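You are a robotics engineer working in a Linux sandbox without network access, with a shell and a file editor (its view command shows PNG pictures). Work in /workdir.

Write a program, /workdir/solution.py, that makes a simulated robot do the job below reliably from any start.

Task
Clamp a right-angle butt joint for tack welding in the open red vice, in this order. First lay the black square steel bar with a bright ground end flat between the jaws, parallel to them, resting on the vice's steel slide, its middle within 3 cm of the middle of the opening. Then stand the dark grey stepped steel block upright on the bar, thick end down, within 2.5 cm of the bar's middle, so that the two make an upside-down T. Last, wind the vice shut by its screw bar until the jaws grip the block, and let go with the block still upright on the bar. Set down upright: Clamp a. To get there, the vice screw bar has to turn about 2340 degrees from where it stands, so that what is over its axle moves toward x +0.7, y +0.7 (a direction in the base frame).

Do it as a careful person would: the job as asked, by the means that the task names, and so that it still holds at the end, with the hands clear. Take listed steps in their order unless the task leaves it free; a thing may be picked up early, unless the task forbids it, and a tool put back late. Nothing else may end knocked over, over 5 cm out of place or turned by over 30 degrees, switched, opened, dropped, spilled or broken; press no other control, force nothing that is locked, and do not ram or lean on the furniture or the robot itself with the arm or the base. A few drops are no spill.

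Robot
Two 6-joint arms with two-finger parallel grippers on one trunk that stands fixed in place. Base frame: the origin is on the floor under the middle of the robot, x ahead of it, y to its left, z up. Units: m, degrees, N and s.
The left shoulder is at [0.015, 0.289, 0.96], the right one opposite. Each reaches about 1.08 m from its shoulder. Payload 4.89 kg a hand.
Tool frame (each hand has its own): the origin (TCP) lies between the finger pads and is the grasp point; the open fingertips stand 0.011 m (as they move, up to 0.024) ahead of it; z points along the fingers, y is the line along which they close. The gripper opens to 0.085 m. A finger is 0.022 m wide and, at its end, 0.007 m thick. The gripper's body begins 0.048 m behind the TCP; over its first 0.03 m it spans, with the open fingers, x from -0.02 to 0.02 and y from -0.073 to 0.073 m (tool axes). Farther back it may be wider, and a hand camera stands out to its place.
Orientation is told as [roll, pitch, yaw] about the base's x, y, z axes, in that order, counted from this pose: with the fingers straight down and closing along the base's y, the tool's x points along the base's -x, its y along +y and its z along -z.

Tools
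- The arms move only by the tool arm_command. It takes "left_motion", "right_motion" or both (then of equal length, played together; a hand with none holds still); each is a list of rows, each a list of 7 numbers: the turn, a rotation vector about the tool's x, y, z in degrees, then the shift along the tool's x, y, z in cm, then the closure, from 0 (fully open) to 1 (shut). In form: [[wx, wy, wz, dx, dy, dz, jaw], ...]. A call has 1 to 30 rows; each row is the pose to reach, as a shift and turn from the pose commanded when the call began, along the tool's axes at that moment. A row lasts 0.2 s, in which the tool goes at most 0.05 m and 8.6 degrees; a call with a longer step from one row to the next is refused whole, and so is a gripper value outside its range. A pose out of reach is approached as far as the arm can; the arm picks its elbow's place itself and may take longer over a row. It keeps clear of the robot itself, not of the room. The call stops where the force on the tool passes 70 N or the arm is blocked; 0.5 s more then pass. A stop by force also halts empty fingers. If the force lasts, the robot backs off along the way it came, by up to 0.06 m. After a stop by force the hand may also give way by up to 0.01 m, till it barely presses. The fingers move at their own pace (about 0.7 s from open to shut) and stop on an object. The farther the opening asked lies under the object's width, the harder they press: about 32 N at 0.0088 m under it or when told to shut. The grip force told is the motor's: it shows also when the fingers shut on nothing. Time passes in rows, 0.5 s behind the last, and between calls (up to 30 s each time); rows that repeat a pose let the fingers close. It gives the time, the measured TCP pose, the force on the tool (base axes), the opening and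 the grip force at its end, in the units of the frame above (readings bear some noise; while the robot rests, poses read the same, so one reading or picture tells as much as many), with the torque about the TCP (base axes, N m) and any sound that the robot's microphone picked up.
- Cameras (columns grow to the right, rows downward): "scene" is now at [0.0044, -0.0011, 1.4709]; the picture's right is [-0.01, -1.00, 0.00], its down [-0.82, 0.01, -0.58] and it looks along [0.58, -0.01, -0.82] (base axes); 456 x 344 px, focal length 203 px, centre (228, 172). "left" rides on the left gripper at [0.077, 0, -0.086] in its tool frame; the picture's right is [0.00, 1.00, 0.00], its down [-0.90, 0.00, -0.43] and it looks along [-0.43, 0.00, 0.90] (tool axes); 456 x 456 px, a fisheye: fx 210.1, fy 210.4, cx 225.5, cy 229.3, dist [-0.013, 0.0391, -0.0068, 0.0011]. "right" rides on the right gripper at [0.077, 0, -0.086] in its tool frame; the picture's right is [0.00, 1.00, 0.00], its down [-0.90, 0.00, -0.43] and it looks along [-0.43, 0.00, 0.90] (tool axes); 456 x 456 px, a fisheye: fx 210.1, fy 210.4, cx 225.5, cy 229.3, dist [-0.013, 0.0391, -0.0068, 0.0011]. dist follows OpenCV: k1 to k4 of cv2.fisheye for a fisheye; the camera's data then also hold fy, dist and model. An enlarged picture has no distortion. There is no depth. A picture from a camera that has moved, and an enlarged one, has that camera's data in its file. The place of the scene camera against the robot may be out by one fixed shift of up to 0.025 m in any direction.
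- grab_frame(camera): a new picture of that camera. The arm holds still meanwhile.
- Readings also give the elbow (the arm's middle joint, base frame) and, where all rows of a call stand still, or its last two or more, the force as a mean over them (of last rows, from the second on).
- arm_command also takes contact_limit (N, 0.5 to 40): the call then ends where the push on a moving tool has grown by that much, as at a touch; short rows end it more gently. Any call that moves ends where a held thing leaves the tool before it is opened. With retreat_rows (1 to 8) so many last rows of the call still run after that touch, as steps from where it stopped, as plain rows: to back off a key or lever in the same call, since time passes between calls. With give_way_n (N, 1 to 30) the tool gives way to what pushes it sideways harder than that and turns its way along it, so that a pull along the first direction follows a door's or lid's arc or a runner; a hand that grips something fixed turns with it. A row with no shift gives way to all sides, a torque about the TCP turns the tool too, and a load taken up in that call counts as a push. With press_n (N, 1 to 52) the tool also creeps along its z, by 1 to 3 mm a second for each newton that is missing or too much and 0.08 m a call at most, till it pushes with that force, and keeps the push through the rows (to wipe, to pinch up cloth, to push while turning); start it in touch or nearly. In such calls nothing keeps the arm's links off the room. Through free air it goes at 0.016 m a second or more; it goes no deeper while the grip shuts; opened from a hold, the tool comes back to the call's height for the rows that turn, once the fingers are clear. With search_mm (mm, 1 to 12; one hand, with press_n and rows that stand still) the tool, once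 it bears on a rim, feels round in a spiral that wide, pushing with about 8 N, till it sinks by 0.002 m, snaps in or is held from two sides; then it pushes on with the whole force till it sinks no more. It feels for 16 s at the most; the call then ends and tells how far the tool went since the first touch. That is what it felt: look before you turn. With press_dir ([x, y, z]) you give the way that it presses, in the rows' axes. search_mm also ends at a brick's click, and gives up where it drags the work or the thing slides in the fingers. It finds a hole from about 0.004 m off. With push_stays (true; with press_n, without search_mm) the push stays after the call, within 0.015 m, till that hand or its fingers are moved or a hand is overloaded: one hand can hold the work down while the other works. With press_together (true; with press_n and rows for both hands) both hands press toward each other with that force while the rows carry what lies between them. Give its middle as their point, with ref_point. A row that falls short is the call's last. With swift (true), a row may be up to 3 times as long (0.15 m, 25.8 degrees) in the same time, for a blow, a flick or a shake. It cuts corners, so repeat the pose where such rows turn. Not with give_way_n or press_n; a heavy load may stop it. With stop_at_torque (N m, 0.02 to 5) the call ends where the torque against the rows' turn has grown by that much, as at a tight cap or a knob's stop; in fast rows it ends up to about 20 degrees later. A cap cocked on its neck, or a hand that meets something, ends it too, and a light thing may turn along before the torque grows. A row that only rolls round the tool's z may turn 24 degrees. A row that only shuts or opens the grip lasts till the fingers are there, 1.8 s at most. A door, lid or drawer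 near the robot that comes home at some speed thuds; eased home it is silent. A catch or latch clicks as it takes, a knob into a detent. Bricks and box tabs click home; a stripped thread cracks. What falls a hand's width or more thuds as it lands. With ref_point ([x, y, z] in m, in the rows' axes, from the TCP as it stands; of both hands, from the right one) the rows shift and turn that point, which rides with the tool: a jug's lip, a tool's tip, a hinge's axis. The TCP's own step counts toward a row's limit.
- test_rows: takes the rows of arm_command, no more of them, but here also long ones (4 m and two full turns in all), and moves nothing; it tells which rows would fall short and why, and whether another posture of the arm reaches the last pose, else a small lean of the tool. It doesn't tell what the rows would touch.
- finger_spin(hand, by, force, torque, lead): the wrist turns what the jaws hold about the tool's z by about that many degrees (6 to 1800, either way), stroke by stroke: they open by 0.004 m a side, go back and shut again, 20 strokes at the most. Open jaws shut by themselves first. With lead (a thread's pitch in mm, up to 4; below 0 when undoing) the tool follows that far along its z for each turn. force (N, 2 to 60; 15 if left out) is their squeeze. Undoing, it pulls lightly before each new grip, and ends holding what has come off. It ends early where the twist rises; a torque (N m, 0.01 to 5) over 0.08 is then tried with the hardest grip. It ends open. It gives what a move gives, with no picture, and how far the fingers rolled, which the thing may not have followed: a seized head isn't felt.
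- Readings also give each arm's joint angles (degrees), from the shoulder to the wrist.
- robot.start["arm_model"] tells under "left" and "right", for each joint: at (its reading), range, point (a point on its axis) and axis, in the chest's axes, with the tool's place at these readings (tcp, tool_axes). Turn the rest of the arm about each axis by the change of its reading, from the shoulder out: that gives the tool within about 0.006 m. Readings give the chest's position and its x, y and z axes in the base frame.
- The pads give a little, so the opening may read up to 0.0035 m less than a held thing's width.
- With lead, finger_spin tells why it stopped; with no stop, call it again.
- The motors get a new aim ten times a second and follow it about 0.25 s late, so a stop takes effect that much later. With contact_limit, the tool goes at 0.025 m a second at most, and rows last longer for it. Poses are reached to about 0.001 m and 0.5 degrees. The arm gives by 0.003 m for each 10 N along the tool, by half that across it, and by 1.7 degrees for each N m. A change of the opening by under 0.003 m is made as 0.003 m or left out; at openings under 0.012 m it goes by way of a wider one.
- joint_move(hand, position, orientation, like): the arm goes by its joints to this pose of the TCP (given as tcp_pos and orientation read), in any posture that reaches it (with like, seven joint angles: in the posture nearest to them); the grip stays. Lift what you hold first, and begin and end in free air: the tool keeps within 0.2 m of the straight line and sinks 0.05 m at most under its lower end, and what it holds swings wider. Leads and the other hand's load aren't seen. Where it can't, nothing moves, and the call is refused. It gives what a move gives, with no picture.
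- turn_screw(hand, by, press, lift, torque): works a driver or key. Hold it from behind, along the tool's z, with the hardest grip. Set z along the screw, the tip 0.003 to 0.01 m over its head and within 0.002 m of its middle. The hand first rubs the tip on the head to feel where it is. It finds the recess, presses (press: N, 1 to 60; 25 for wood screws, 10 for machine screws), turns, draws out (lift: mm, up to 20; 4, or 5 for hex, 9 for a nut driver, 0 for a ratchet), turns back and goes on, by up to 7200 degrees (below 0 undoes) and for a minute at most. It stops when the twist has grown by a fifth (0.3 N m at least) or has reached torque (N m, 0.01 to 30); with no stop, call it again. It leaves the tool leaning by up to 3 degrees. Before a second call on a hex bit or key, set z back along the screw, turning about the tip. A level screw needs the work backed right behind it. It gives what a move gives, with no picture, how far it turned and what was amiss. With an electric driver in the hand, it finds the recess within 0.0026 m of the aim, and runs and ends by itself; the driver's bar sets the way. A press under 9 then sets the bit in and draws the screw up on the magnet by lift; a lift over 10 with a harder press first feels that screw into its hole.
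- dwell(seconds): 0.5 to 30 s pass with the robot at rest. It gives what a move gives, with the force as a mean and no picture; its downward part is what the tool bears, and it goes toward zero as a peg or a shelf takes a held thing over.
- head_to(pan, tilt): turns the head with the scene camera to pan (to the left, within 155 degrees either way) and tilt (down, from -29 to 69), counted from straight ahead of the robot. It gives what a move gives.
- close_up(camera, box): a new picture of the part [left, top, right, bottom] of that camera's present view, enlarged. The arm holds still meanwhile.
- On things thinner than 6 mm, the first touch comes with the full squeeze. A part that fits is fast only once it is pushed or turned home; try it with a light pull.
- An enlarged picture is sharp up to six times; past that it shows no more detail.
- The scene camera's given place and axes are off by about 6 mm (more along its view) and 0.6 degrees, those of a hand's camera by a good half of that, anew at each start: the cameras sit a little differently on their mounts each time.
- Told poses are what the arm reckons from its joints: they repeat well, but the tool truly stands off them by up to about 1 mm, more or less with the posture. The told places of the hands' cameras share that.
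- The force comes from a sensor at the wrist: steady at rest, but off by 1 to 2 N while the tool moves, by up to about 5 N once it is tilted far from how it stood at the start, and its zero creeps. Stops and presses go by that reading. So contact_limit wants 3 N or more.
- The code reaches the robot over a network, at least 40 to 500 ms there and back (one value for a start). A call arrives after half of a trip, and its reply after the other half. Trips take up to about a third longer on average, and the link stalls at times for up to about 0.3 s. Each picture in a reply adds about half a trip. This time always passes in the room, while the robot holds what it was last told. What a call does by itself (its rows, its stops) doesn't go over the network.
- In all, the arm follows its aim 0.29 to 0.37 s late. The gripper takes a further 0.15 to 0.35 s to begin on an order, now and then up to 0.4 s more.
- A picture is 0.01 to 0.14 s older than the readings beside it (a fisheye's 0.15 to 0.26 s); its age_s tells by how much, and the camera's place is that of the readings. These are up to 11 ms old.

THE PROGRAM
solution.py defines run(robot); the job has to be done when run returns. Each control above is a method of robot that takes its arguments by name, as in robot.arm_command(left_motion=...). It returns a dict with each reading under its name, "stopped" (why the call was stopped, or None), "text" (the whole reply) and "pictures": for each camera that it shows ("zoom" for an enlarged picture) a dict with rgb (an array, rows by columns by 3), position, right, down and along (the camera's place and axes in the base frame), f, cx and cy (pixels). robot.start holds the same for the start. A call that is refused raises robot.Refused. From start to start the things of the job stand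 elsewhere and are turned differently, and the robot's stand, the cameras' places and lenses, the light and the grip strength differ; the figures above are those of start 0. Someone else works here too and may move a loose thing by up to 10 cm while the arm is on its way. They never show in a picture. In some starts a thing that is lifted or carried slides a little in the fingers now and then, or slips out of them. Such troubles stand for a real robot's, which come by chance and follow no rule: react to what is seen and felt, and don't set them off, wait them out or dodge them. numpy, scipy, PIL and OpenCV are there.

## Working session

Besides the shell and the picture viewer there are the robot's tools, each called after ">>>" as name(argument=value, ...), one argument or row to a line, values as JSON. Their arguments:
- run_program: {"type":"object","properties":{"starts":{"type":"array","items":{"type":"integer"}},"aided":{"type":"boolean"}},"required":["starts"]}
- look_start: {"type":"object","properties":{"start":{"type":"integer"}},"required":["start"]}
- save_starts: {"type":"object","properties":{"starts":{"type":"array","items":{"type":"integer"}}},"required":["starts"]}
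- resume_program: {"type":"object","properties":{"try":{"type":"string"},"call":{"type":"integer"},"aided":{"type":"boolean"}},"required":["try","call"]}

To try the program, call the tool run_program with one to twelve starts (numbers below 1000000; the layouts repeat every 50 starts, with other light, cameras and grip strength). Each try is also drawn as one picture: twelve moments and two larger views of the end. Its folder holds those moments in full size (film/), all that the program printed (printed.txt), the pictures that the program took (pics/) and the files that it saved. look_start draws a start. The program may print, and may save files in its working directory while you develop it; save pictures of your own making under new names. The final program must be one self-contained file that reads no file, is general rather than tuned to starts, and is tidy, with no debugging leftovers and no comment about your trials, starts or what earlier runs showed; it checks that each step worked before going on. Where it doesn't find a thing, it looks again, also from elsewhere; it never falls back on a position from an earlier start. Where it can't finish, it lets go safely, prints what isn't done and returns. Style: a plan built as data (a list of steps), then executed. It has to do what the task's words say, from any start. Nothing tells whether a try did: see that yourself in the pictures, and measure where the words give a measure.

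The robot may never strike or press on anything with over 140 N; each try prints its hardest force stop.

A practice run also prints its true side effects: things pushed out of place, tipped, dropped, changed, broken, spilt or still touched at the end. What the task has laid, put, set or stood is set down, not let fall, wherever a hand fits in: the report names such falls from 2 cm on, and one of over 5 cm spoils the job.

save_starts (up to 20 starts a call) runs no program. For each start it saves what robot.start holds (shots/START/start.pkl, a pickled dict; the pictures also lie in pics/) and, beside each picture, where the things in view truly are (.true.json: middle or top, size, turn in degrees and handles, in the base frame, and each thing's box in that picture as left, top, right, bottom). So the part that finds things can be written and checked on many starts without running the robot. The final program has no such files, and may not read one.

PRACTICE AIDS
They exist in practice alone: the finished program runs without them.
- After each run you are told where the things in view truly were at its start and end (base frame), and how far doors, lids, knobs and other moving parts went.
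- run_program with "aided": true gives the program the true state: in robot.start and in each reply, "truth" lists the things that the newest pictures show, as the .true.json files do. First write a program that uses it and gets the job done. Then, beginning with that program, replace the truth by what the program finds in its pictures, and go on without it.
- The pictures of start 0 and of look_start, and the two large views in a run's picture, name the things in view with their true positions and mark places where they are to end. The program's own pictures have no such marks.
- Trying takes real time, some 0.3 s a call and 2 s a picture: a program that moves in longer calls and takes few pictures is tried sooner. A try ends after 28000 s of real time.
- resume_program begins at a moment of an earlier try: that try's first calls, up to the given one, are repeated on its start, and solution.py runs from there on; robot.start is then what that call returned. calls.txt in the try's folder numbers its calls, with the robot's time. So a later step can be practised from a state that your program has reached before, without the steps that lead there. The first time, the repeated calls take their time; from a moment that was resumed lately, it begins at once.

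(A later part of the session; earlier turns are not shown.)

>>> run_program(
  starts=[3,9,14,15,20,21],
  aided=true,
)

```text
start 3: the program ran to its end; ended at 164 s after 89 calls; force stops 0; side effects: none; picture: runs/009_start3/film.png
truly, at the start (base frame, m): ground steel billet middle [0.868, -0.121, 0.736], turned -45.0 degrees; vice jaw middle [0.544, -0.077, 0.79], slid to 0.07 (shut 0.0, open 0.08); spare clamp jaw middle [0.745, -0.04, 0.763], turned -128.0 degrees; vice screw bar middle [0.491, -0.025, 0.766], turned to 4200.0 degrees (shut 0.0, open 200.0)
truly, at the end (base frame, m): ground steel billet middle [0.556, -0.086, 0.798], turned -46.0 degrees; vice jaw middle [0.544, -0.077, 0.79], slid to 0.07 (shut 0.0, open 0.08); spare clamp jaw middle [0.557, -0.09, 0.858], turned -45.0 degrees; vice screw bar middle [0.491, -0.025, 0.766], turned to 4200.0 degrees (shut 0.0, open 200.0)
truly, parts that move: vice jaw slides from 0 (shut) to 80 (open) mm: 70 at the start, 70 to 70 on the way, 70 at the end; vice screw bar turns from 0 (shut) to 200 (open) degrees: 4200 at the start, 4200 to 4200 on the way, 4200 at the end; current dial turns from 0 (shut) to 180 (open) degrees: 0 at the start, 0 to 0 on the way, 0 at the end; welder power switch turns from 0 (shut) to 90 (open) degrees: 0 at the start, 0 to 0 on the way, 0 at the end; welding tool arm slides from 0 (shut) to 68 (open) mm: -0 at the start, -0 to -0 on the way, -0 at the end; welding arm outer link turns from 0 (shut) to -200 (open) degrees: 0 at the start, 0 to 0 on the way, 0 at the end; torch trigger slides from 0 (shut) to 6 (open) mm: -0 at the start, -0 to -0 on the way, -0 at the end
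survey [-1.98410471e-05  4.09162928e-04 -5.00000000e-04] [31.5, 36.1, 0.0, 58.9, 114.1, 85.4, -12.4]
survey [ 0.00089026 -0.00058074  0.0012    ] [12.2, 47.8, 0.0, 38.0, 102.7, 79.2, -31.5]
grip t 71.4 F [-1.5  0.5  0.9] T [-0.15, 0.15, -0.07] w 0.0328 g 39.5 rel (array([-0., -0., 29.]), -45.0, 0)
lift t 73.0 F [ 0.1  0.2 -8.7] T [0.01, 0.0, -0.01] w 0.0328 g 40.1 rel (array([-0.,  0., 29.]), -45.0, 1)
high t 76.6 F [-0.3  0.2 -8.2] T [-0.01, -0.07, -0.01] w 0.0328 g 39.5 rel (array([-0., -0., 28.]), -45.0, 0)
over t 80.0 F [ 0.8  0.3 -7.9] T [-0.02, 0.11, -0.01] w 0.0328 g 39.8 rel (array([ 0., -0., 28.]), -45.0, 0)
low t 82.5 F [ 0.5  0.3 -7.6] T [-0.01, 0.05, 0.02] w 0.0328 g 39.8 rel (array([-0., -1., 28.]), -45.0, 0)
STOP stopped in row 18 (right hand): the force on the tool changed by as much as was asked; the commanded pose now lies on the row's line, as far along as the tool got
down t 87.0 F [ 0.1  1.1 -6.6] T [-0.09, -0.03, 0.02] w 0.0328 g 39.5 rel (array([ 0.,  0., 28.]), -45.0, 0)
open t 88.7 F [0.8 0.5 2. ] T [-0.01, 0.04, 0.0] w 0.0389 g 0.0 rel (array([-0.,  1., 30.]), -46.0, 0)
STOP stopped in row 10 (right hand): the force on the tool changed by as much as was asked; the commanded pose now lies on the row's line, as far along as the tool got
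drawn t 120.0 F [ 0.3  0.5 -0.4] T [-0.07, 0.04, -0.01] w 0.085 g 0.0 rel (array([ -2.,  20., 152.]), -46.0, 0)
grip t 136.6 F [0.2 0.4 0.8] T [-0.06, 0.04, 0.01] w 0.036 g 39.7 rel (array([-0.,  0., 14.]), -128.0, 0)
lift t 138.0 F [-0.4  0.6 -6.2] T [-0.1, -0.06, 0.0] w 0.036 g 39.3 rel (array([-0.,  0., 14.]), -128.0, 0)
high t 141.7 F [ 0.2  0.5 -6.1] T [-0.06, 0.04, 0.0] w 0.036 g 39.6 rel (array([ 1., -0., 14.]), -128.0, 0)
over t 146.0 F [ 0.7  0.4 -5.1] T [-0.05, 0.1, 0.02] w 0.036 g 39.1 rel (array([ 1.,  0., 14.]), -45.0, 0)
STOP stopped in row 18 (left hand): the force on the tool changed by as much as was asked; the commanded pose now lies on the row's line, as far along as the tool got
down t 152.1 F [ 0.1  0.2 -4.6] T [-0.04, -0.04, 0.0] w 0.036 g 39.2 rel (array([ 1.,  0., 15.]), -45.0, 0)
open t 153.8 F [0.1 0.5 0.2] T [-0.05, 0.03, 0.01] w 0.0605 g 0.0 rel (array([ 1.,  0., 15.]), -45.0, 0)

start 9: the program ran to its end; ended at 149 s after 89 calls; force stops 0; side effects: none; picture: runs/009_start9/film.png
truly, at the start (base frame, m): ground steel billet middle [0.716, -0.059, 0.736], turned -45.0 degrees; vice jaw middle [0.509, -0.042, 0.79], slid to 0.07 (shut 0.0, open 0.08); spare clamp jaw middle [0.781, 0.096, 0.763], turned 112.0 degrees; vice screw bar middle [0.456, 0.011, 0.766], turned to 4200.0 degrees (shut 0.0, open 200.0); current dial middle [0.811, -0.372, 0.83], turned to 0.0 degrees (shut 0.0, open 180.0); welder power switch middle [0.881, -0.301, 0.83], turned to 0.0 degrees (shut 0.0, open 90.0)
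truly, at the end (base frame, m): ground steel billet middle [0.519, -0.053, 0.798], turned -45.0 degrees; vice jaw middle [0.509, -0.042, 0.79], slid to 0.07 (shut 0.0, open 0.08); spare clamp jaw middle [0.522, -0.056, 0.858], turned 135.0 degrees; vice screw bar middle [0.456, 0.011, 0.766], turned to 4200.0 degrees (shut 0.0, open 200.0)
truly, parts that move: vice jaw slides from 0 (shut) to 80 (open) mm: 70 at the start, 70 to 70 on the way, 70 at the end; vice screw bar turns from 0 (shut) to 200 (open) degrees: 4200 at the start, 4200 to 4200 on the way, 4200 at the end; current dial turns from 0 (shut) to 180 (open) degrees: 0 at the start, 0 to 0 on the way, 0 at the end; welder power switch turns from 0 (shut) to 90 (open) degrees: 0 at the start, 0 to 0 on the way, 0 at the end; welding tool arm slides from 0 (shut) to 68 (open) mm: -0 at the start, -0 to -0 on the way, -0 at the end; welding arm outer link turns from 0 (shut) to -200 (open) degrees: 0 at the start, 0 to 0 on the way, 0 at the end; torch trigger slides from 0 (shut) to 6 (open) mm: -0 at the start, -0 to -0 on the way, -0 at the end
survey [0.00058016 0.00050916 0.0006    ] [30.6, 28.6, 0.0, 70.6, 118.1, 85.2, -13.5]
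survey [ 0.00109026 -0.00108074  0.        ] [10.2, 39.0, 0.0, 53.3, 108.7, 78.7, -33.6]
grip t 65.8 F [ 1.5 -0.7  0.3] T [-0.16, 0.16, 0.02] w 0.0327 g 37.5 rel (array([-0.,  0., 27.]), -45.0, 0)
lift t 67.3 F [-0.1 -0.2 -8.2] T [0.04, -0.04, -0.03] w 0.0327 g 37.5 rel (array([-1.,  1., 27.]), -45.0, 0)
high t 70.4 F [ 0.3 -0.1 -7.8] T [0.0, 0.0, -0.02] w 0.0327 g 37.2 rel (array([-0.,  1., 27.]), -45.0, 1)
over t 72.7 F [ 0.3 -0.5 -7.2] T [0.11, 0.03, -0.01] w 0.0327 g 37.7 rel (array([-0.,  1., 28.]), -45.0, 0)
low t 75.0 F [-0.1 -0.6 -7.2] T [0.09, -0.03, -0.02] w 0.0327 g 37.5 rel (array([ 0.,  1., 28.]), -45.0, 0)
STOP stopped in row 18 (right hand): the force on the tool changed by as much as was asked; the commanded pose now lies on the row's line, as far along as the tool got
down t 79.5 F [ 1.3 -0.8 -5.2] T [0.07, 0.11, -0.01] w 0.0327 g 37.4 rel (array([ 0.,  1., 27.]), -45.0, 0)
open t 81.1 F [ 0.7 -0.1  2.8] T [0.04, 0.06, -0.03] w 0.0387 g 0.1 rel (array([-0.,  1., 30.]), -45.0, 0)
STOP stopped in row 11 (right hand): the force on the tool changed by as much as was asked; the commanded pose now lies on the row's line, as far along as the tool got
drawn t 110.6 F [0.5 0.  0.3] T [0.0, 0.05, -0.03] w 0.0852 g 0.2 rel (array([ -0.,  18., 152.]), -45.0, 0)
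grip t 124.6 F [-0.4 -0.7  0.4] T [0.03, -0.04, -0.01] w 0.036 g 37.8 rel (array([-0.,  0., 15.]), 112.0, 0)
lift t 125.9 F [-0.1 -0.1 -6.6] T [0.02, 0.01, -0.03] w 0.036 g 37.6 rel (array([ 1.,  0., 15.]), 112.0, 0)
high t 129.2 F [-0.3  0.1 -6. ] T [0.0, -0.04, -0.02] w 0.036 g 38.2 rel (array([ 0.,  0., 15.]), 112.0, 0)
over t 132.5 F [-0.3  0.1 -5.8] T [-0.01, -0.01, -0.01] w 0.036 g 38.2 rel (array([ 1., -0., 15.]), 134.0, 0)
STOP stopped in row 18 (left hand): the force on the tool changed by as much as was asked; the commanded pose now lies on the row's line, as far along as the tool got
down t 138.4 F [-0.6 -0.1 -5. ] T [-0.01, -0.02, -0.01] w 0.036 g 38.0 rel (array([ 1., -1., 15.]), 135.0, 0)
open t 140.0 F [-0.7  0.3 -0.2] T [-0.05, -0.09, -0.01] w 0.0609 g 0.1 rel (array([-0., -0., 15.]), 135.0, 0)

start 14: the program ran to its end; ended at 189 s after 89 calls; force stops 0; side effects: jaw tipped; billet was dropped, not set down; jaw was dropped, not set down; picture: runs/009_start14/film.png
truly, at the start (base frame, m): ground steel billet middle [0.782, -0.058, 0.736], turned -45.0 degrees; vice jaw middle [0.544, -0.077, 0.79], slid to 0.07 (shut 0.0, open 0.08); spare clamp jaw middle [0.887, 0.142, 0.763], turned 82.0 degrees; vice screw bar middle [0.491, -0.025, 0.766], turned to 4200.0 degrees (shut 0.0, open 200.0); current dial middle [0.846, -0.407, 0.83], turned to 0.0 degrees (shut 0.0, open 180.0); welder power switch middle [0.916, -0.336, 0.83], turned to 0.0 degrees (shut 0.0, open 90.0)
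truly, at the end (base frame, m): ground steel billet middle [0.782, -0.054, 0.736], turned -45.0 degrees; vice jaw middle [0.544, -0.077, 0.79], slid to 0.07 (shut 0.0, open 0.08); spare clamp jaw middle [0.864, 0.075, 0.736], turned 85.0 degrees; vice screw bar middle [0.491, -0.025, 0.766], turned to 4200.0 degrees (shut 0.0, open 200.0)
truly, parts that move: vice jaw slides from 0 (shut) to 80 (open) mm: 70 at the start, 70 to 70 on the way, 70 at the end; vice screw bar turns from 0 (shut) to 200 (open) degrees: 4200 at the start, 4200 to 4200 on the way, 4200 at the end; current dial turns from 0 (shut) to 180 (open) degrees: 0 at the start, 0 to 0 on the way, 0 at the end; welder power switch turns from 0 (shut) to 90 (open) degrees: 0 at the start, 0 to 0 on the way, 0 at the end; welding tool arm slides from 0 (shut) to 68 (open) mm: -0 at the start, -0 to -0 on the way, -0 at the end; welding arm outer link turns from 0 (shut) to -200 (open) degrees: 0 at the start, 0 to 0 on the way, 0 at the end; torch trigger slides from 0 (shut) to 6 (open) mm: -0 at the start, -0 to -0 on the way, -0 at the end
survey [-7.19841047e-04 -9.08370715e-05  3.00000000e-04] [31.6, 35.9, 0.0, 59.4, 114.7, 85.8, -12.4]
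survey [ 0.00109026 -0.00058074  0.0007    ] [12.2, 47.8, 0.0, 38.0, 102.7, 79.3, -31.4]
grip t 82.1 F [0.1 0.2 0.5] T [-0.06, 0.03, 0.02] w 0.0329 g 25.8 rel (array([-0.,  0., 29.]), -45.0, 0)
lift t 84.0 F [ 0.  -0.6 -7.5] T [0.1, -0.03, 0.0] w 0.0329 g 25.7 rel (array([ 0., -0., 28.]), -45.0, 0)
STOP stopped in row 4 (right hand): the held thing left the tool; the commanded pose is now the measured one
high t 87.7 F [ 0.  -0.3  0.1] T [0.06, 0.0, 0.0] w 0.0 g 20.8 rel (array([ -2.,   3., 127.]), -45.0, 0)
over t 90.9 F [ 0.3 -0.3 -0.3] T [0.06, 0.05, 0.01] w 0.0 g 20.9 rel (array([-185., -118.,  179.]), -45.0, 0)
low t 93.6 F [-0.4  0.   0. ] T [0.01, -0.06, 0.0] w 0.0 g 21.0 rel (array([-185., -117.,  106.]), -45.0, 0)
down t 98.3 F [ 0.3 -0.2  0.5] T [0.03, 0.04, 0.02] w 0.0 g 20.7 rel (array([-185., -118.,   88.]), -45.0, 0)
open t 100.4 F [-0.9 -2.5  8.4] T [0.14, 0.09, -0.01] w 0.0389 g 0.1 rel (array([-184., -118.,   93.]), -45.0, 0)
drawn t 138.3 F [-0.3 -0.1 -0.3] T [0.04, -0.06, 0.0] w 0.0852 g 0.2 rel (array([-185., -119.,  213.]), -45.0, 0)
grip t 156.5 F [ 0.1 -0.1  1.1] T [-0.03, -0.05, 0.03] w 0.036 g 25.9 rel (array([ 0.,  0., 15.]), 82.0, 0)
lift t 158.2 F [ 0.5  0.1 -5.4] T [0.0, 0.05, 0.0] w 0.036 g 26.0 rel (array([ 1.,  0., 14.]), 82.0, 1)
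STOP stopped in row 7 (left hand): the held thing left the tool; the commanded pose is now the measured one
high t 162.6 F [ 0.4 -0.5  0.4] T [0.08, 0.02, 0.02] w 0.0 g 21.3 rel (array([-69., -14., 182.]), 85.0, 90)
over t 167.1 F [ 0.8 -0.5  0.3] T [0.07, 0.11, 0.03] w 0.0 g 20.6 rel (array([-100.,  333.,  194.]), 85.0, 90)
down t 174.6 F [0.7 0.2 0.3] T [-0.03, 0.09, 0.02] w 0.0 g 21.1 rel (array([-101.,  334.,  129.]), 85.0, 90)
open t 176.6 F [ 1.1 -0.3  0.7] T [0.03, 0.13, 0.01] w 0.06 g 0.1 rel (array([-97., 335., 129.]), 85.0, 90)

start 15: the program ran to its end; ended at 149 s after 89 calls; force stops 0; side effects: none; picture: runs/009_start15/film.png
truly, at the start (base frame, m): ground steel billet middle [0.801, -0.076, 0.736], turned -45.0 degrees; vice jaw middle [0.473, -0.077, 0.79], slid to 0.07 (shut 0.0, open 0.08); spare clamp jaw middle [0.913, 0.156, 0.763], turned -29.0 degrees; vice screw bar middle [0.421, -0.025, 0.766], turned to 4200.0 degrees (shut 0.0, open 200.0); current dial middle [0.775, -0.407, 0.83], turned to 0.0 degrees (shut 0.0, open 180.0); welder power switch middle [0.846, -0.336, 0.83], turned to 0.0 degrees (shut 0.0, open 90.0); hand welding shield middle [0.955, -0.53, 1.039], turned -135.0 degrees
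truly, at the end (base frame, m): ground steel billet middle [0.486, -0.087, 0.798], turned -45.0 degrees; vice jaw middle [0.473, -0.077, 0.79], slid to 0.07 (shut 0.0, open 0.08); spare clamp jaw middle [0.487, -0.091, 0.858], turned -45.0 degrees; vice screw bar middle [0.421, -0.025, 0.766], turned to 4200.0 degrees (shut 0.0, open 200.0)
truly, parts that move: vice jaw slides from 0 (shut) to 80 (open) mm: 70 at the start, 70 to 70 on the way, 70 at the end; vice screw bar turns from 0 (shut) to 200 (open) degrees: 4200 at the start, 4200 to 4200 on the way, 4200 at the end; current dial turns from 0 (shut) to 180 (open) degrees: 0 at the start, 0 to 0 on the way, 0 at the end; welder power switch turns from 0 (shut) to 90 (open) degrees: 0 at the start, 0 to 0 on the way, 0 at the end; welding tool arm slides from 0 (shut) to 68 (open) mm: -0 at the start, -0 to -0 on the way, -0 at the end; welding arm outer link turns from 0 (shut) to -200 (open) degrees: 0 at the start, 0 to 0 on the way, 0 at the end
survey [-0.00021984 -0.00069084 -0.0002    ] [34.7, 28.4, 0.0, 71.0, 118.8, 86.6, -9.8]
survey [-0.00020974  0.00011926 -0.0004    ] [13.4, 35.8, 0.0, 58.9, 111.5, 79.7, -30.1]
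grip t 66.5 F [-0.4  0.1 -0.4] T [0.03, 0.06, 0.01] w 0.0328 g 22.7 rel (array([ 0., -0., 29.]), -45.0, 0)
lift t 68.1 F [ 0.5 -0.5 -8.3] T [0.1, 0.06, -0.01] w 0.0328 g 23.2 rel (array([ 1.,  0., 28.]), -45.0, 1)
high t 71.5 F [ 0.3 -0.1 -8.3] T [0.05, 0.03, -0.01] w 0.0328 g 22.4 rel (array([ 0., -1., 28.]), -45.0, 1)
over t 74.8 F [ 0.6 -0.4 -8.3] T [0.08, 0.09, -0.02] w 0.0328 g 22.8 rel (array([-0.,  0., 28.]), -45.0, 0)
low t 77.1 F [ 0.4 -0.6 -7.5] T [0.12, 0.04, 0.0] w 0.0328 g 22.6 rel (array([-0.,  0., 28.]), -45.0, 0)
STOP stopped in row 11 (right hand): the force on the tool changed by as much as was asked; the commanded pose now lies on the row's line, as far along as the tool got
down t 80.0 F [ 0.4 -0.5 -7.7] T [0.1, 0.04, 0.0] w 0.0328 g 22.9 rel (array([ 0.,  1., 30.]), -45.0, 1)
open t 81.5 F [ 0.4 -0.3 -0.2] T [0.06, 0.04, -0.01] w 0.0388 g 0.0 rel (array([-0., -0., 36.]), -45.0, 0)
STOP stopped in row 9 (right hand): the force on the tool changed by as much as was asked; the commanded pose now lies on the row's line, as far along as the tool got
drawn t 110.9 F [ 0.3 -0.2 -0.4] T [0.03, 0.06, -0.01] w 0.0853 g 0.0 rel (array([ -1.,  17., 152.]), -45.0, 0)
grip t 125.6 F [ 0.   0.3 -0.1] T [0.0, 0.03, -0.01] w 0.036 g 23.2 rel (array([-1., -0., 14.]), -29.0, 0)
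lift t 126.9 F [ 0.4 -0.5 -6.9] T [0.07, 0.07, -0.02] w 0.036 g 23.3 rel (array([-0., -1., 14.]), -29.0, 0)
high t 130.4 F [ 0.6 -0.6 -6.8] T [0.07, 0.08, -0.01] w 0.036 g 22.1 rel (array([-1., -0., 14.]), -29.0, 0)
over t 135.1 F [ 0.6 -0.2 -6.6] T [0.03, 0.09, -0.01] w 0.036 g 22.7 rel (array([ 0.,  0., 33.]), -45.0, 0)
STOP stopped in row 5 (left hand): the force on the tool changed by as much as was asked; the commanded pose now lies on the row's line, as far along as the tool got
down t 138.4 F [ 0.1 -0.5 -5.2] T [0.03, 0.01, -0.01] w 0.036 g 22.8 rel (array([ 0., -0., 33.]), -45.0, 1)
open t 140.0 F [ 0.3  0.  -0.2] T [0.0, 0.04, 0.0] w 0.0608 g 0.1 rel (array([ 0., -0., 33.]), -45.0, 0)

start 20: the program ran to its end; ended at 158 s after 89 calls; force stops 0; side effects: billet tipped; picture: runs/009_start20/film.png
truly, at the start (base frame, m): ground steel billet middle [0.776, -0.159, 0.736], turned -45.0 degrees; vice jaw middle [0.544, -0.077, 0.79], slid to 0.07 (shut 0.0, open 0.08); spare clamp jaw middle [0.86, 0.082, 0.763], turned 172.0 degrees; vice screw bar middle [0.491, -0.025, 0.766], turned to 4200.0 degrees (shut 0.0, open 200.0); current dial middle [0.846, -0.407, 0.83], turned to 0.0 degrees (shut 0.0, open 180.0); welder power switch middle [0.916, -0.336, 0.83], turned to 0.0 degrees (shut 0.0, open 90.0)
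truly, at the end (base frame, m): ground steel billet middle [0.746, -0.125, 0.736], turned -174.0 degrees; vice jaw middle [0.544, -0.077, 0.79], slid to 0.07 (shut 0.0, open 0.08); spare clamp jaw middle [0.557, -0.09, 0.825], turned 133.0 degrees; vice screw bar middle [0.491, -0.025, 0.766], turned to 4200.0 degrees (shut 0.0, open 200.0)
truly, parts that move: vice jaw slides from 0 (shut) to 80 (open) mm: 70 at the start, 70 to 70 on the way, 70 at the end; vice screw bar turns from 0 (shut) to 200 (open) degrees: 4200 at the start, 4200 to 4200 on the way, 4200 at the end; current dial turns from 0 (shut) to 180 (open) degrees: 0 at the start, 0 to 0 on the way, 0 at the end; welder power switch turns from 0 (shut) to 90 (open) degrees: 0 at the start, 0 to 0 on the way, 0 at the end; welding tool arm slides from 0 (shut) to 68 (open) mm: -0 at the start, -0 to -0 on the way, -0 at the end; welding arm outer link turns from 0 (shut) to -200 (open) degrees: 0 at the start, 0 to 0 on the way, 0 at the end; torch trigger slides from 0 (shut) to 6 (open) mm: -0 at the start, -0 to -0 on the way, -0 at the end
survey [8.01589529e-05 7.09162928e-04 6.00000000e-04] [31.5, 35.9, 0.0, 59.1, 114.4, 85.4, -12.6]
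survey [ 4.90260221e-04 -8.07358037e-05  1.40000000e-03] [12.2, 47.7, 0.0, 38.2, 102.7, 79.5, -31.2]
grip t 67.4 F [-1.3 -0.3  1.7] T [0.12, -0.16, 0.02] w 0.0332 g 45.3 rel (array([-0., -0., 28.]), -45.0, 0)
lift t 69.0 F [-0.3  0.4 -7.5] T [-0.06, -0.05, -0.02] w 0.0332 g 44.8 rel (array([-0.,  0., 29.]), -45.0, 0)
STOP stopped in row 6 (right hand): the held thing left the tool; the commanded pose is now the measured one
high t 72.4 F [-0.6  0.   0.2] T [0.0, -0.07, 0.0] w 0.0 g 31.3 rel (array([ -4.,  43., 177.]), -172.0, 160)
over t 75.0 F [-0.6 -0.2  0.9] T [0.05, -0.07, 0.0] w 0.0 g 35.8 rel (array([-109., -142.,  180.]), -174.0, 180)
low t 77.3 F [-0.3  0.   1.1] T [-0.02, -0.03, 0.0] w 0.0 g 36.3 rel (array([-109., -143.,  105.]), -174.0, 180)
down t 81.7 F [-0.4  0.3  1. ] T [-0.04, -0.04, 0.01] w 0.0 g 36.2 rel (array([-110., -142.,   90.]), -174.0, 180)
open t 83.3 F [-2.3  0.1  7.3] T [-0.16, -0.1, -0.04] w 0.0388 g 0.0 rel (array([-109., -143.,   93.]), -174.0, 180)
drawn t 115.5 F [-0.6  0.8  0.2] T [-0.13, -0.07, -0.02] w 0.0848 g 0.0 rel (array([-109., -143.,  214.]), -174.0, 180)
grip t 130.8 F [-0.4 -0.1 -0.3] T [0.0, -0.06, 0.0] w 0.036 g 44.6 rel (array([-0., -0., 15.]), 172.0, 0)
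lift t 132.2 F [ 0.1 -0.5 -6.5] T [0.06, 0.02, 0.0] w 0.036 g 44.3 rel (array([ 0., -0., 15.]), 172.0, 0)
high t 135.8 F [-0.1 -0.5 -6.4] T [0.06, 0.01, 0.0] w 0.036 g 44.8 rel (array([-0.,  1., 15.]), 172.0, 0)
over t 139.3 F [-0.1  0.3 -6.4] T [-0.04, 0.01, 0.0] w 0.036 g 44.2 rel (array([-0., -0., 15.]), 135.0, 1)
down t 146.1 F [-0.5 -0.3 -5.7] T [0.04, -0.07, 0.01] w 0.036 g 44.3 rel (array([-1.,  0., 15.]), 135.0, 0)
open t 147.7 F [-0.5 -0.2  0.1] T [0.01, -0.07, 0.01] w 0.0604 g 0.1 rel (array([ 0., -0., 41.]), 133.0, 0)

start 21: the program ran to its end; ended at 187 s after 89 calls; force stops 0; side effects: none; picture: runs/009_start21/film.png
truly, at the start (base frame, m): ground steel billet middle [0.823, -0.127, 0.736], turned -45.0 degrees; vice jaw middle [0.544, -0.077, 0.79], slid to 0.07 (shut 0.0, open 0.08); spare clamp jaw middle [0.869, 0.031, 0.763], turned -158.0 degrees; vice screw bar middle [0.491, -0.025, 0.766], turned to 4200.0 degrees (shut 0.0, open 200.0); current dial middle [0.846, -0.407, 0.83], turned to 0.0 degrees (shut 0.0, open 180.0); welder power switch middle [0.916, -0.336, 0.83], turned to 0.0 degrees (shut 0.0, open 90.0); hand welding shield middle [1.025, -0.53, 1.039], turned -135.0 degrees
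truly, at the end (base frame, m): ground steel billet middle [0.557, -0.087, 0.798], turned -45.0 degrees; vice jaw middle [0.544, -0.077, 0.79], slid to 0.07 (shut 0.0, open 0.08); spare clamp jaw middle [0.557, -0.091, 0.858], turned 135.0 degrees; vice screw bar middle [0.491, -0.025, 0.766], turned to 4200.0 degrees (shut 0.0, open 200.0)
truly, parts that move: vice jaw slides from 0 (shut) to 80 (open) mm: 70 at the start, 70 to 70 on the way, 70 at the end; vice screw bar turns from 0 (shut) to 200 (open) degrees: 4200 at the start, 4200 to 4200 on the way, 4200 at the end; current dial turns from 0 (shut) to 180 (open) degrees: 0 at the start, 0 to 0 on the way, 0 at the end; welder power switch turns from 0 (shut) to 90 (open) degrees: 0 at the start, 0 to 0 on the way, 0 at the end; welding tool arm slides from 0 (shut) to 68 (open) mm: -0 at the start, -0 to -0 on the way, -0 at the end; welding arm outer link turns from 0 (shut) to -200 (open) degrees: 0 at the start, 0 to 0 on the way, 0 at the end; torch trigger slides from 0 (shut) to 6 (open) mm: -0 at the start, -0 to -0 on the way, -0 at the end
survey [ 0.00078016 -0.00029084 -0.0004    ] [31.5, 36.3, 0.0, 58.5, 113.8, 85.6, -12.8]
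survey [-0.00030974  0.00031926  0.0004    ] [12.1, 47.5, 0.0, 38.7, 103.1, 79.1, -31.4]
grip t 82.9 F [0.6 0.4 1.4] T [-0.18, 0.22, 0.0] w 0.0328 g 24.8 rel (array([ 0., -0., 28.]), -45.0, 0)
lift t 84.9 F [ 0.6  0.1 -7.8] T [0.01, 0.06, -0.01] w 0.0328 g 24.5 rel (array([-0., -0., 27.]), -45.0, 1)
high t 89.2 F [ 0.8  0.1 -7.8] T [-0.01, 0.1, 0.0] w 0.0328 g 24.3 rel (array([ 0., -0., 27.]), -45.0, 0)
over t 92.6 F [ 0.5 -0.3 -7.7] T [0.07, 0.05, 0.02] w 0.0328 g 25.1 rel (array([ 0.,  0., 27.]), -45.0, 0)
low t 95.4 F [ 0.  -0.5 -7.6] T [0.11, -0.01, 0.01] w 0.0328 g 24.4 rel (array([-0., -0., 27.]), -45.0, 0)
STOP stopped in row 18 (right hand): the force on the tool changed by as much as was asked; the commanded pose now lies on the row's line, as far along as the tool got
down t 100.2 F [ 0.   0.5 -6. ] T [-0.04, -0.02, 0.02] w 0.0328 g 24.9 rel (array([ 0., -1., 27.]), -45.0, 0)
open t 102.1 F [0.7 0.2 3. ] T [0.0, 0.0, 0.02] w 0.0389 g 0.2 rel (array([ 0., -0., 30.]), -45.0, 0)
STOP stopped in row 10 (right hand): the force on the tool changed by as much as was asked; the commanded pose now lies on the row's line, as far along as the tool got
drawn t 138.3 F [0.6 0.3 0.3] T [-0.04, 0.09, 0.0] w 0.0853 g 0.2 rel (array([ -2.,  17., 152.]), -45.0, 0)
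grip t 156.7 F [ 0.1 -0.4  0. ] T [0.04, 0.03, -0.03] w 0.036 g 24.7 rel (array([ 0.,  0., 15.]), -158.0, 0)
lift t 158.3 F [ 0.  -0.5 -6.7] T [0.06, 0.01, -0.04] w 0.036 g 24.8 rel (array([ 1., -0., 15.]), -158.0, 0)
high t 163.0 F [-0.1 -0.3 -6.5] T [0.03, 0.02, -0.02] w 0.036 g 24.6 rel (array([-0.,  0., 15.]), -158.0, 0)
over t 167.0 F [ 0.1 -0.1 -6.3] T [0.01, 0.03, -0.03] w 0.036 g 24.8 rel (array([ 1., -0., 15.]), 135.0, 0)
STOP stopped in row 17 (left hand): the force on the tool changed by as much as was asked; the commanded pose now lies on the row's line, as far along as the tool got
down t 173.3 F [ 0.1 -0.4 -5.1] T [0.05, 0.04, 0.0] w 0.036 g 25.3 rel (array([ 0., -0., 15.]), 135.0, 0)
open t 175.2 F [ 0.  -0.6  0.1] T [0.08, 0.0, 0.0] w 0.0609 g 0.0 rel (array([ 1., -0., 15.]), 135.0, 0)
```

```bash
cd /workdir; ls; ls dev runs; cat dev/lib.py; cat dev/common.py; cat dev/kin.py
```

```text
dev
pics
runs
shots
solution.py
start0
dev:
common.py
explore1.py
explore2.py
explore3.py
explore4.py
explore5.py
gather.py
kin.py
lib.py
m1.png
m2.png
mont.py
reach.py
show.py
tab.py
tab2.py
tri.py

runs:
002_start1
004_start0
005_start0
006_start0
006_start10
006_start18
007_start10
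008_start10
009_start14
009_start15
009_start20
009_start21
009_start3
009_start9
import numpy as np, cv2, pickle
from scipy.spatial.transform import Rotation as Rot
R0 = np.diag([-1.0, 1.0, -1.0])
def unit(v):
    v=np.asarray(v,float); return v/np.linalg.norm(v)
def rot_of(o): return Rot.from_euler('xyz', o, degrees=True).as_matrix() @ R0
def ori_of(R): return Rot.from_matrix(R @ R0.T).as_euler('xyz', degrees=True)
def frame(z, x):
    z=unit(z); x=np.asarray(x,float); x=unit(x-z*(x@z)); return np.column_stack([x,np.cross(z,x),z])
class Arm:
    def __init__(s, robot, side):
        s.robot=robot; s.side=side; s.jaw=0.0; s.read(robot.start)
    def read(s,r):
        s.last=r
        s.p=np.array(r[s.side+'_tcp_pos']); s.R=rot_of(r[s.side+'_orientation'])
        s.force=np.array(r[s.side+'_force']); s.width=r[s.side+'_gripper_width']
        s.q=r[s.side+'_joint angles']
    def rows(s, poses):
        out=[]
        for p,R,j in poses:
            out.append([*Rot.from_matrix(s.R.T@R).as_rotvec(degrees=True), *(100*s.R.T@(p-s.p)), j])
        return [[float(a) for a in r] for r in out]
    def line(s,p,R,step=0.04,turn=7.5,jaw=None):
        jaw=s.jaw if jaw is None else jaw
        w=Rot.from_matrix(s.R.T@R).as_rotvec()
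        n=max(1,int(np.ceil(max(np.linalg.norm(p-s.p)/step,np.degrees(np.linalg.norm(w))/turn))))
        return [(s.p+(p-s.p)*k/n, s.R@Rot.from_rotvec(w*k/n).as_matrix(), jaw) for k in range(1,n+1)]
    def play(s,poses,**kw):
        for i in range(0,len(poses),30):
            r=s.robot.arm_command(**{s.side+'_motion':s.rows(poses[i:i+30])},**kw)
            s.jaw=poses[i:i+30][-1][2]
            s.read(r)
            if r['stopped']: print('STOP',r['stopped']); break
        return r
    def move(s,p,R=None,step=0.04,turn=7.5,jaw=None,**kw):
        return s.play(s.line(np.array(p,float),s.R if R is None else R,step,turn,jaw),**kw)
    def jmove(s,p,R,like=None):
        kw={} if like is None else {'like':like}
        r=s.robot.joint_move(hand=s.side,position=[float(a) for a in p],orientation=[float(a) for a in ori_of(R)],**kw)
        s.read(r); return r
def project(c,P):
    P=np.atleast_2d(P)-c['position']
    x,y,z=P@c['right'],P@c['down'],P@c['along']
    if c.get('model')=='fisheye':
        r=np.hypot(x,y)+1e-12; t=np.arctan2(r,z); k=c['dist']
        td=t*(1+k[0]*t**2+k[1]*t**4+k[2]*t**6+k[3]*t**8)
        return np.stack([c['cx']+c['f']*td*x/r,c['cy']+c['fy']*td*y/r],-1)
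    return np.stack([c['cx']+c['f']*x/z,c['cy']+c.get('fy',c['f'])*y/z],-1)
a=unit([1,-1,0]); b=unit([1,1,0]); up=np.array([0,0,1.])
def J(w): return 1-w/0.085
def at(p,z): return np.array([p[0],p[1],z])
def state(robot,piv,tag,A=None):
    r=robot.grab_frame(camera='scene'); t={t['name']:t for t in r['truth']}
    s=tag
    for n in ('ground steel billet','spare clamp jaw'):
        if n in t: c=np.array(t[n]['centre']); s+=' | %s a %.1f b %.1f z %.1f yaw %s tilt %s'%(n[:6],(c-piv)@a*1000,(c-piv)@b*1000,c[2]*1000,t[n]['yaw'],t[n]['tilt'])
    if 'vice screw bar' in t: s+=' scr %s'%t['vice screw bar']['now']
    if A: s+=' F %s w %s a %.1f z %.4f g %s'%(A.force,A.width,(A.p-piv)@a*1000,A.p[2],A.last[A.side+'_finger_force'])
    print(s)
import numpy as np
from scipy.spatial.transform import Rotation as Rot
def axrot(k,t):
    K=np.array([[0,-k[2],k[1]],[k[2],0,-k[0]],[-k[1],k[0],0]]); return np.eye(3)+np.sin(t)*K+(1-np.cos(t))*K@K
class Kin:
    def __init__(s,start,side):
        m=start['arm_model'][side]; c=np.array(start['chest position'])
        s.use=[i for i in range(7) if np.any(m['axis'][i])]
        s.at=np.array(m['at'])[s.use]; s.range=np.array(m['range'])[s.use]
        s.pt=np.array(m['point'])[s.use]+c; s.ax=np.array(m['axis'])[s.use]; s.ax/=np.linalg.norm(s.ax,axis=1)[:,None]
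        s.tcp=np.array(m['tcp'])+c; s.R=np.array(m['tool_axes']).T
    def fk(s,q):
        R=np.eye(3);t=np.zeros(3);P=[];A=[]
        for p,k,d in zip(s.pt,s.ax,np.radians(q-s.at)):
            P.append(R@p+t);A.append(R@k); R=R@axrot(k,d); t=P[-1]-R@p
        return R@s.tcp+t,R@s.R,np.array(P),np.array(A)
    def ik(s,p,R,q,n=60):
        q=np.array(q,float)
        for _ in range(n):
            pp,RR,P,A=s.fk(q)
            e=np.r_[p-pp,0.3*Rot.from_matrix(R@RR.T).as_rotvec()]
            if np.linalg.norm(e)<2e-4: return q,True
            J=np.vstack([np.cross(A,pp-P).T,0.3*A.T])
            d=np.degrees(J.T@np.linalg.solve(J@J.T+1e-4*np.eye(6),e)); d*=min(1,20/np.abs(d).max())
            q=np.clip(q+d,s.range[:,0],s.range[:,1])
        return q,False
```

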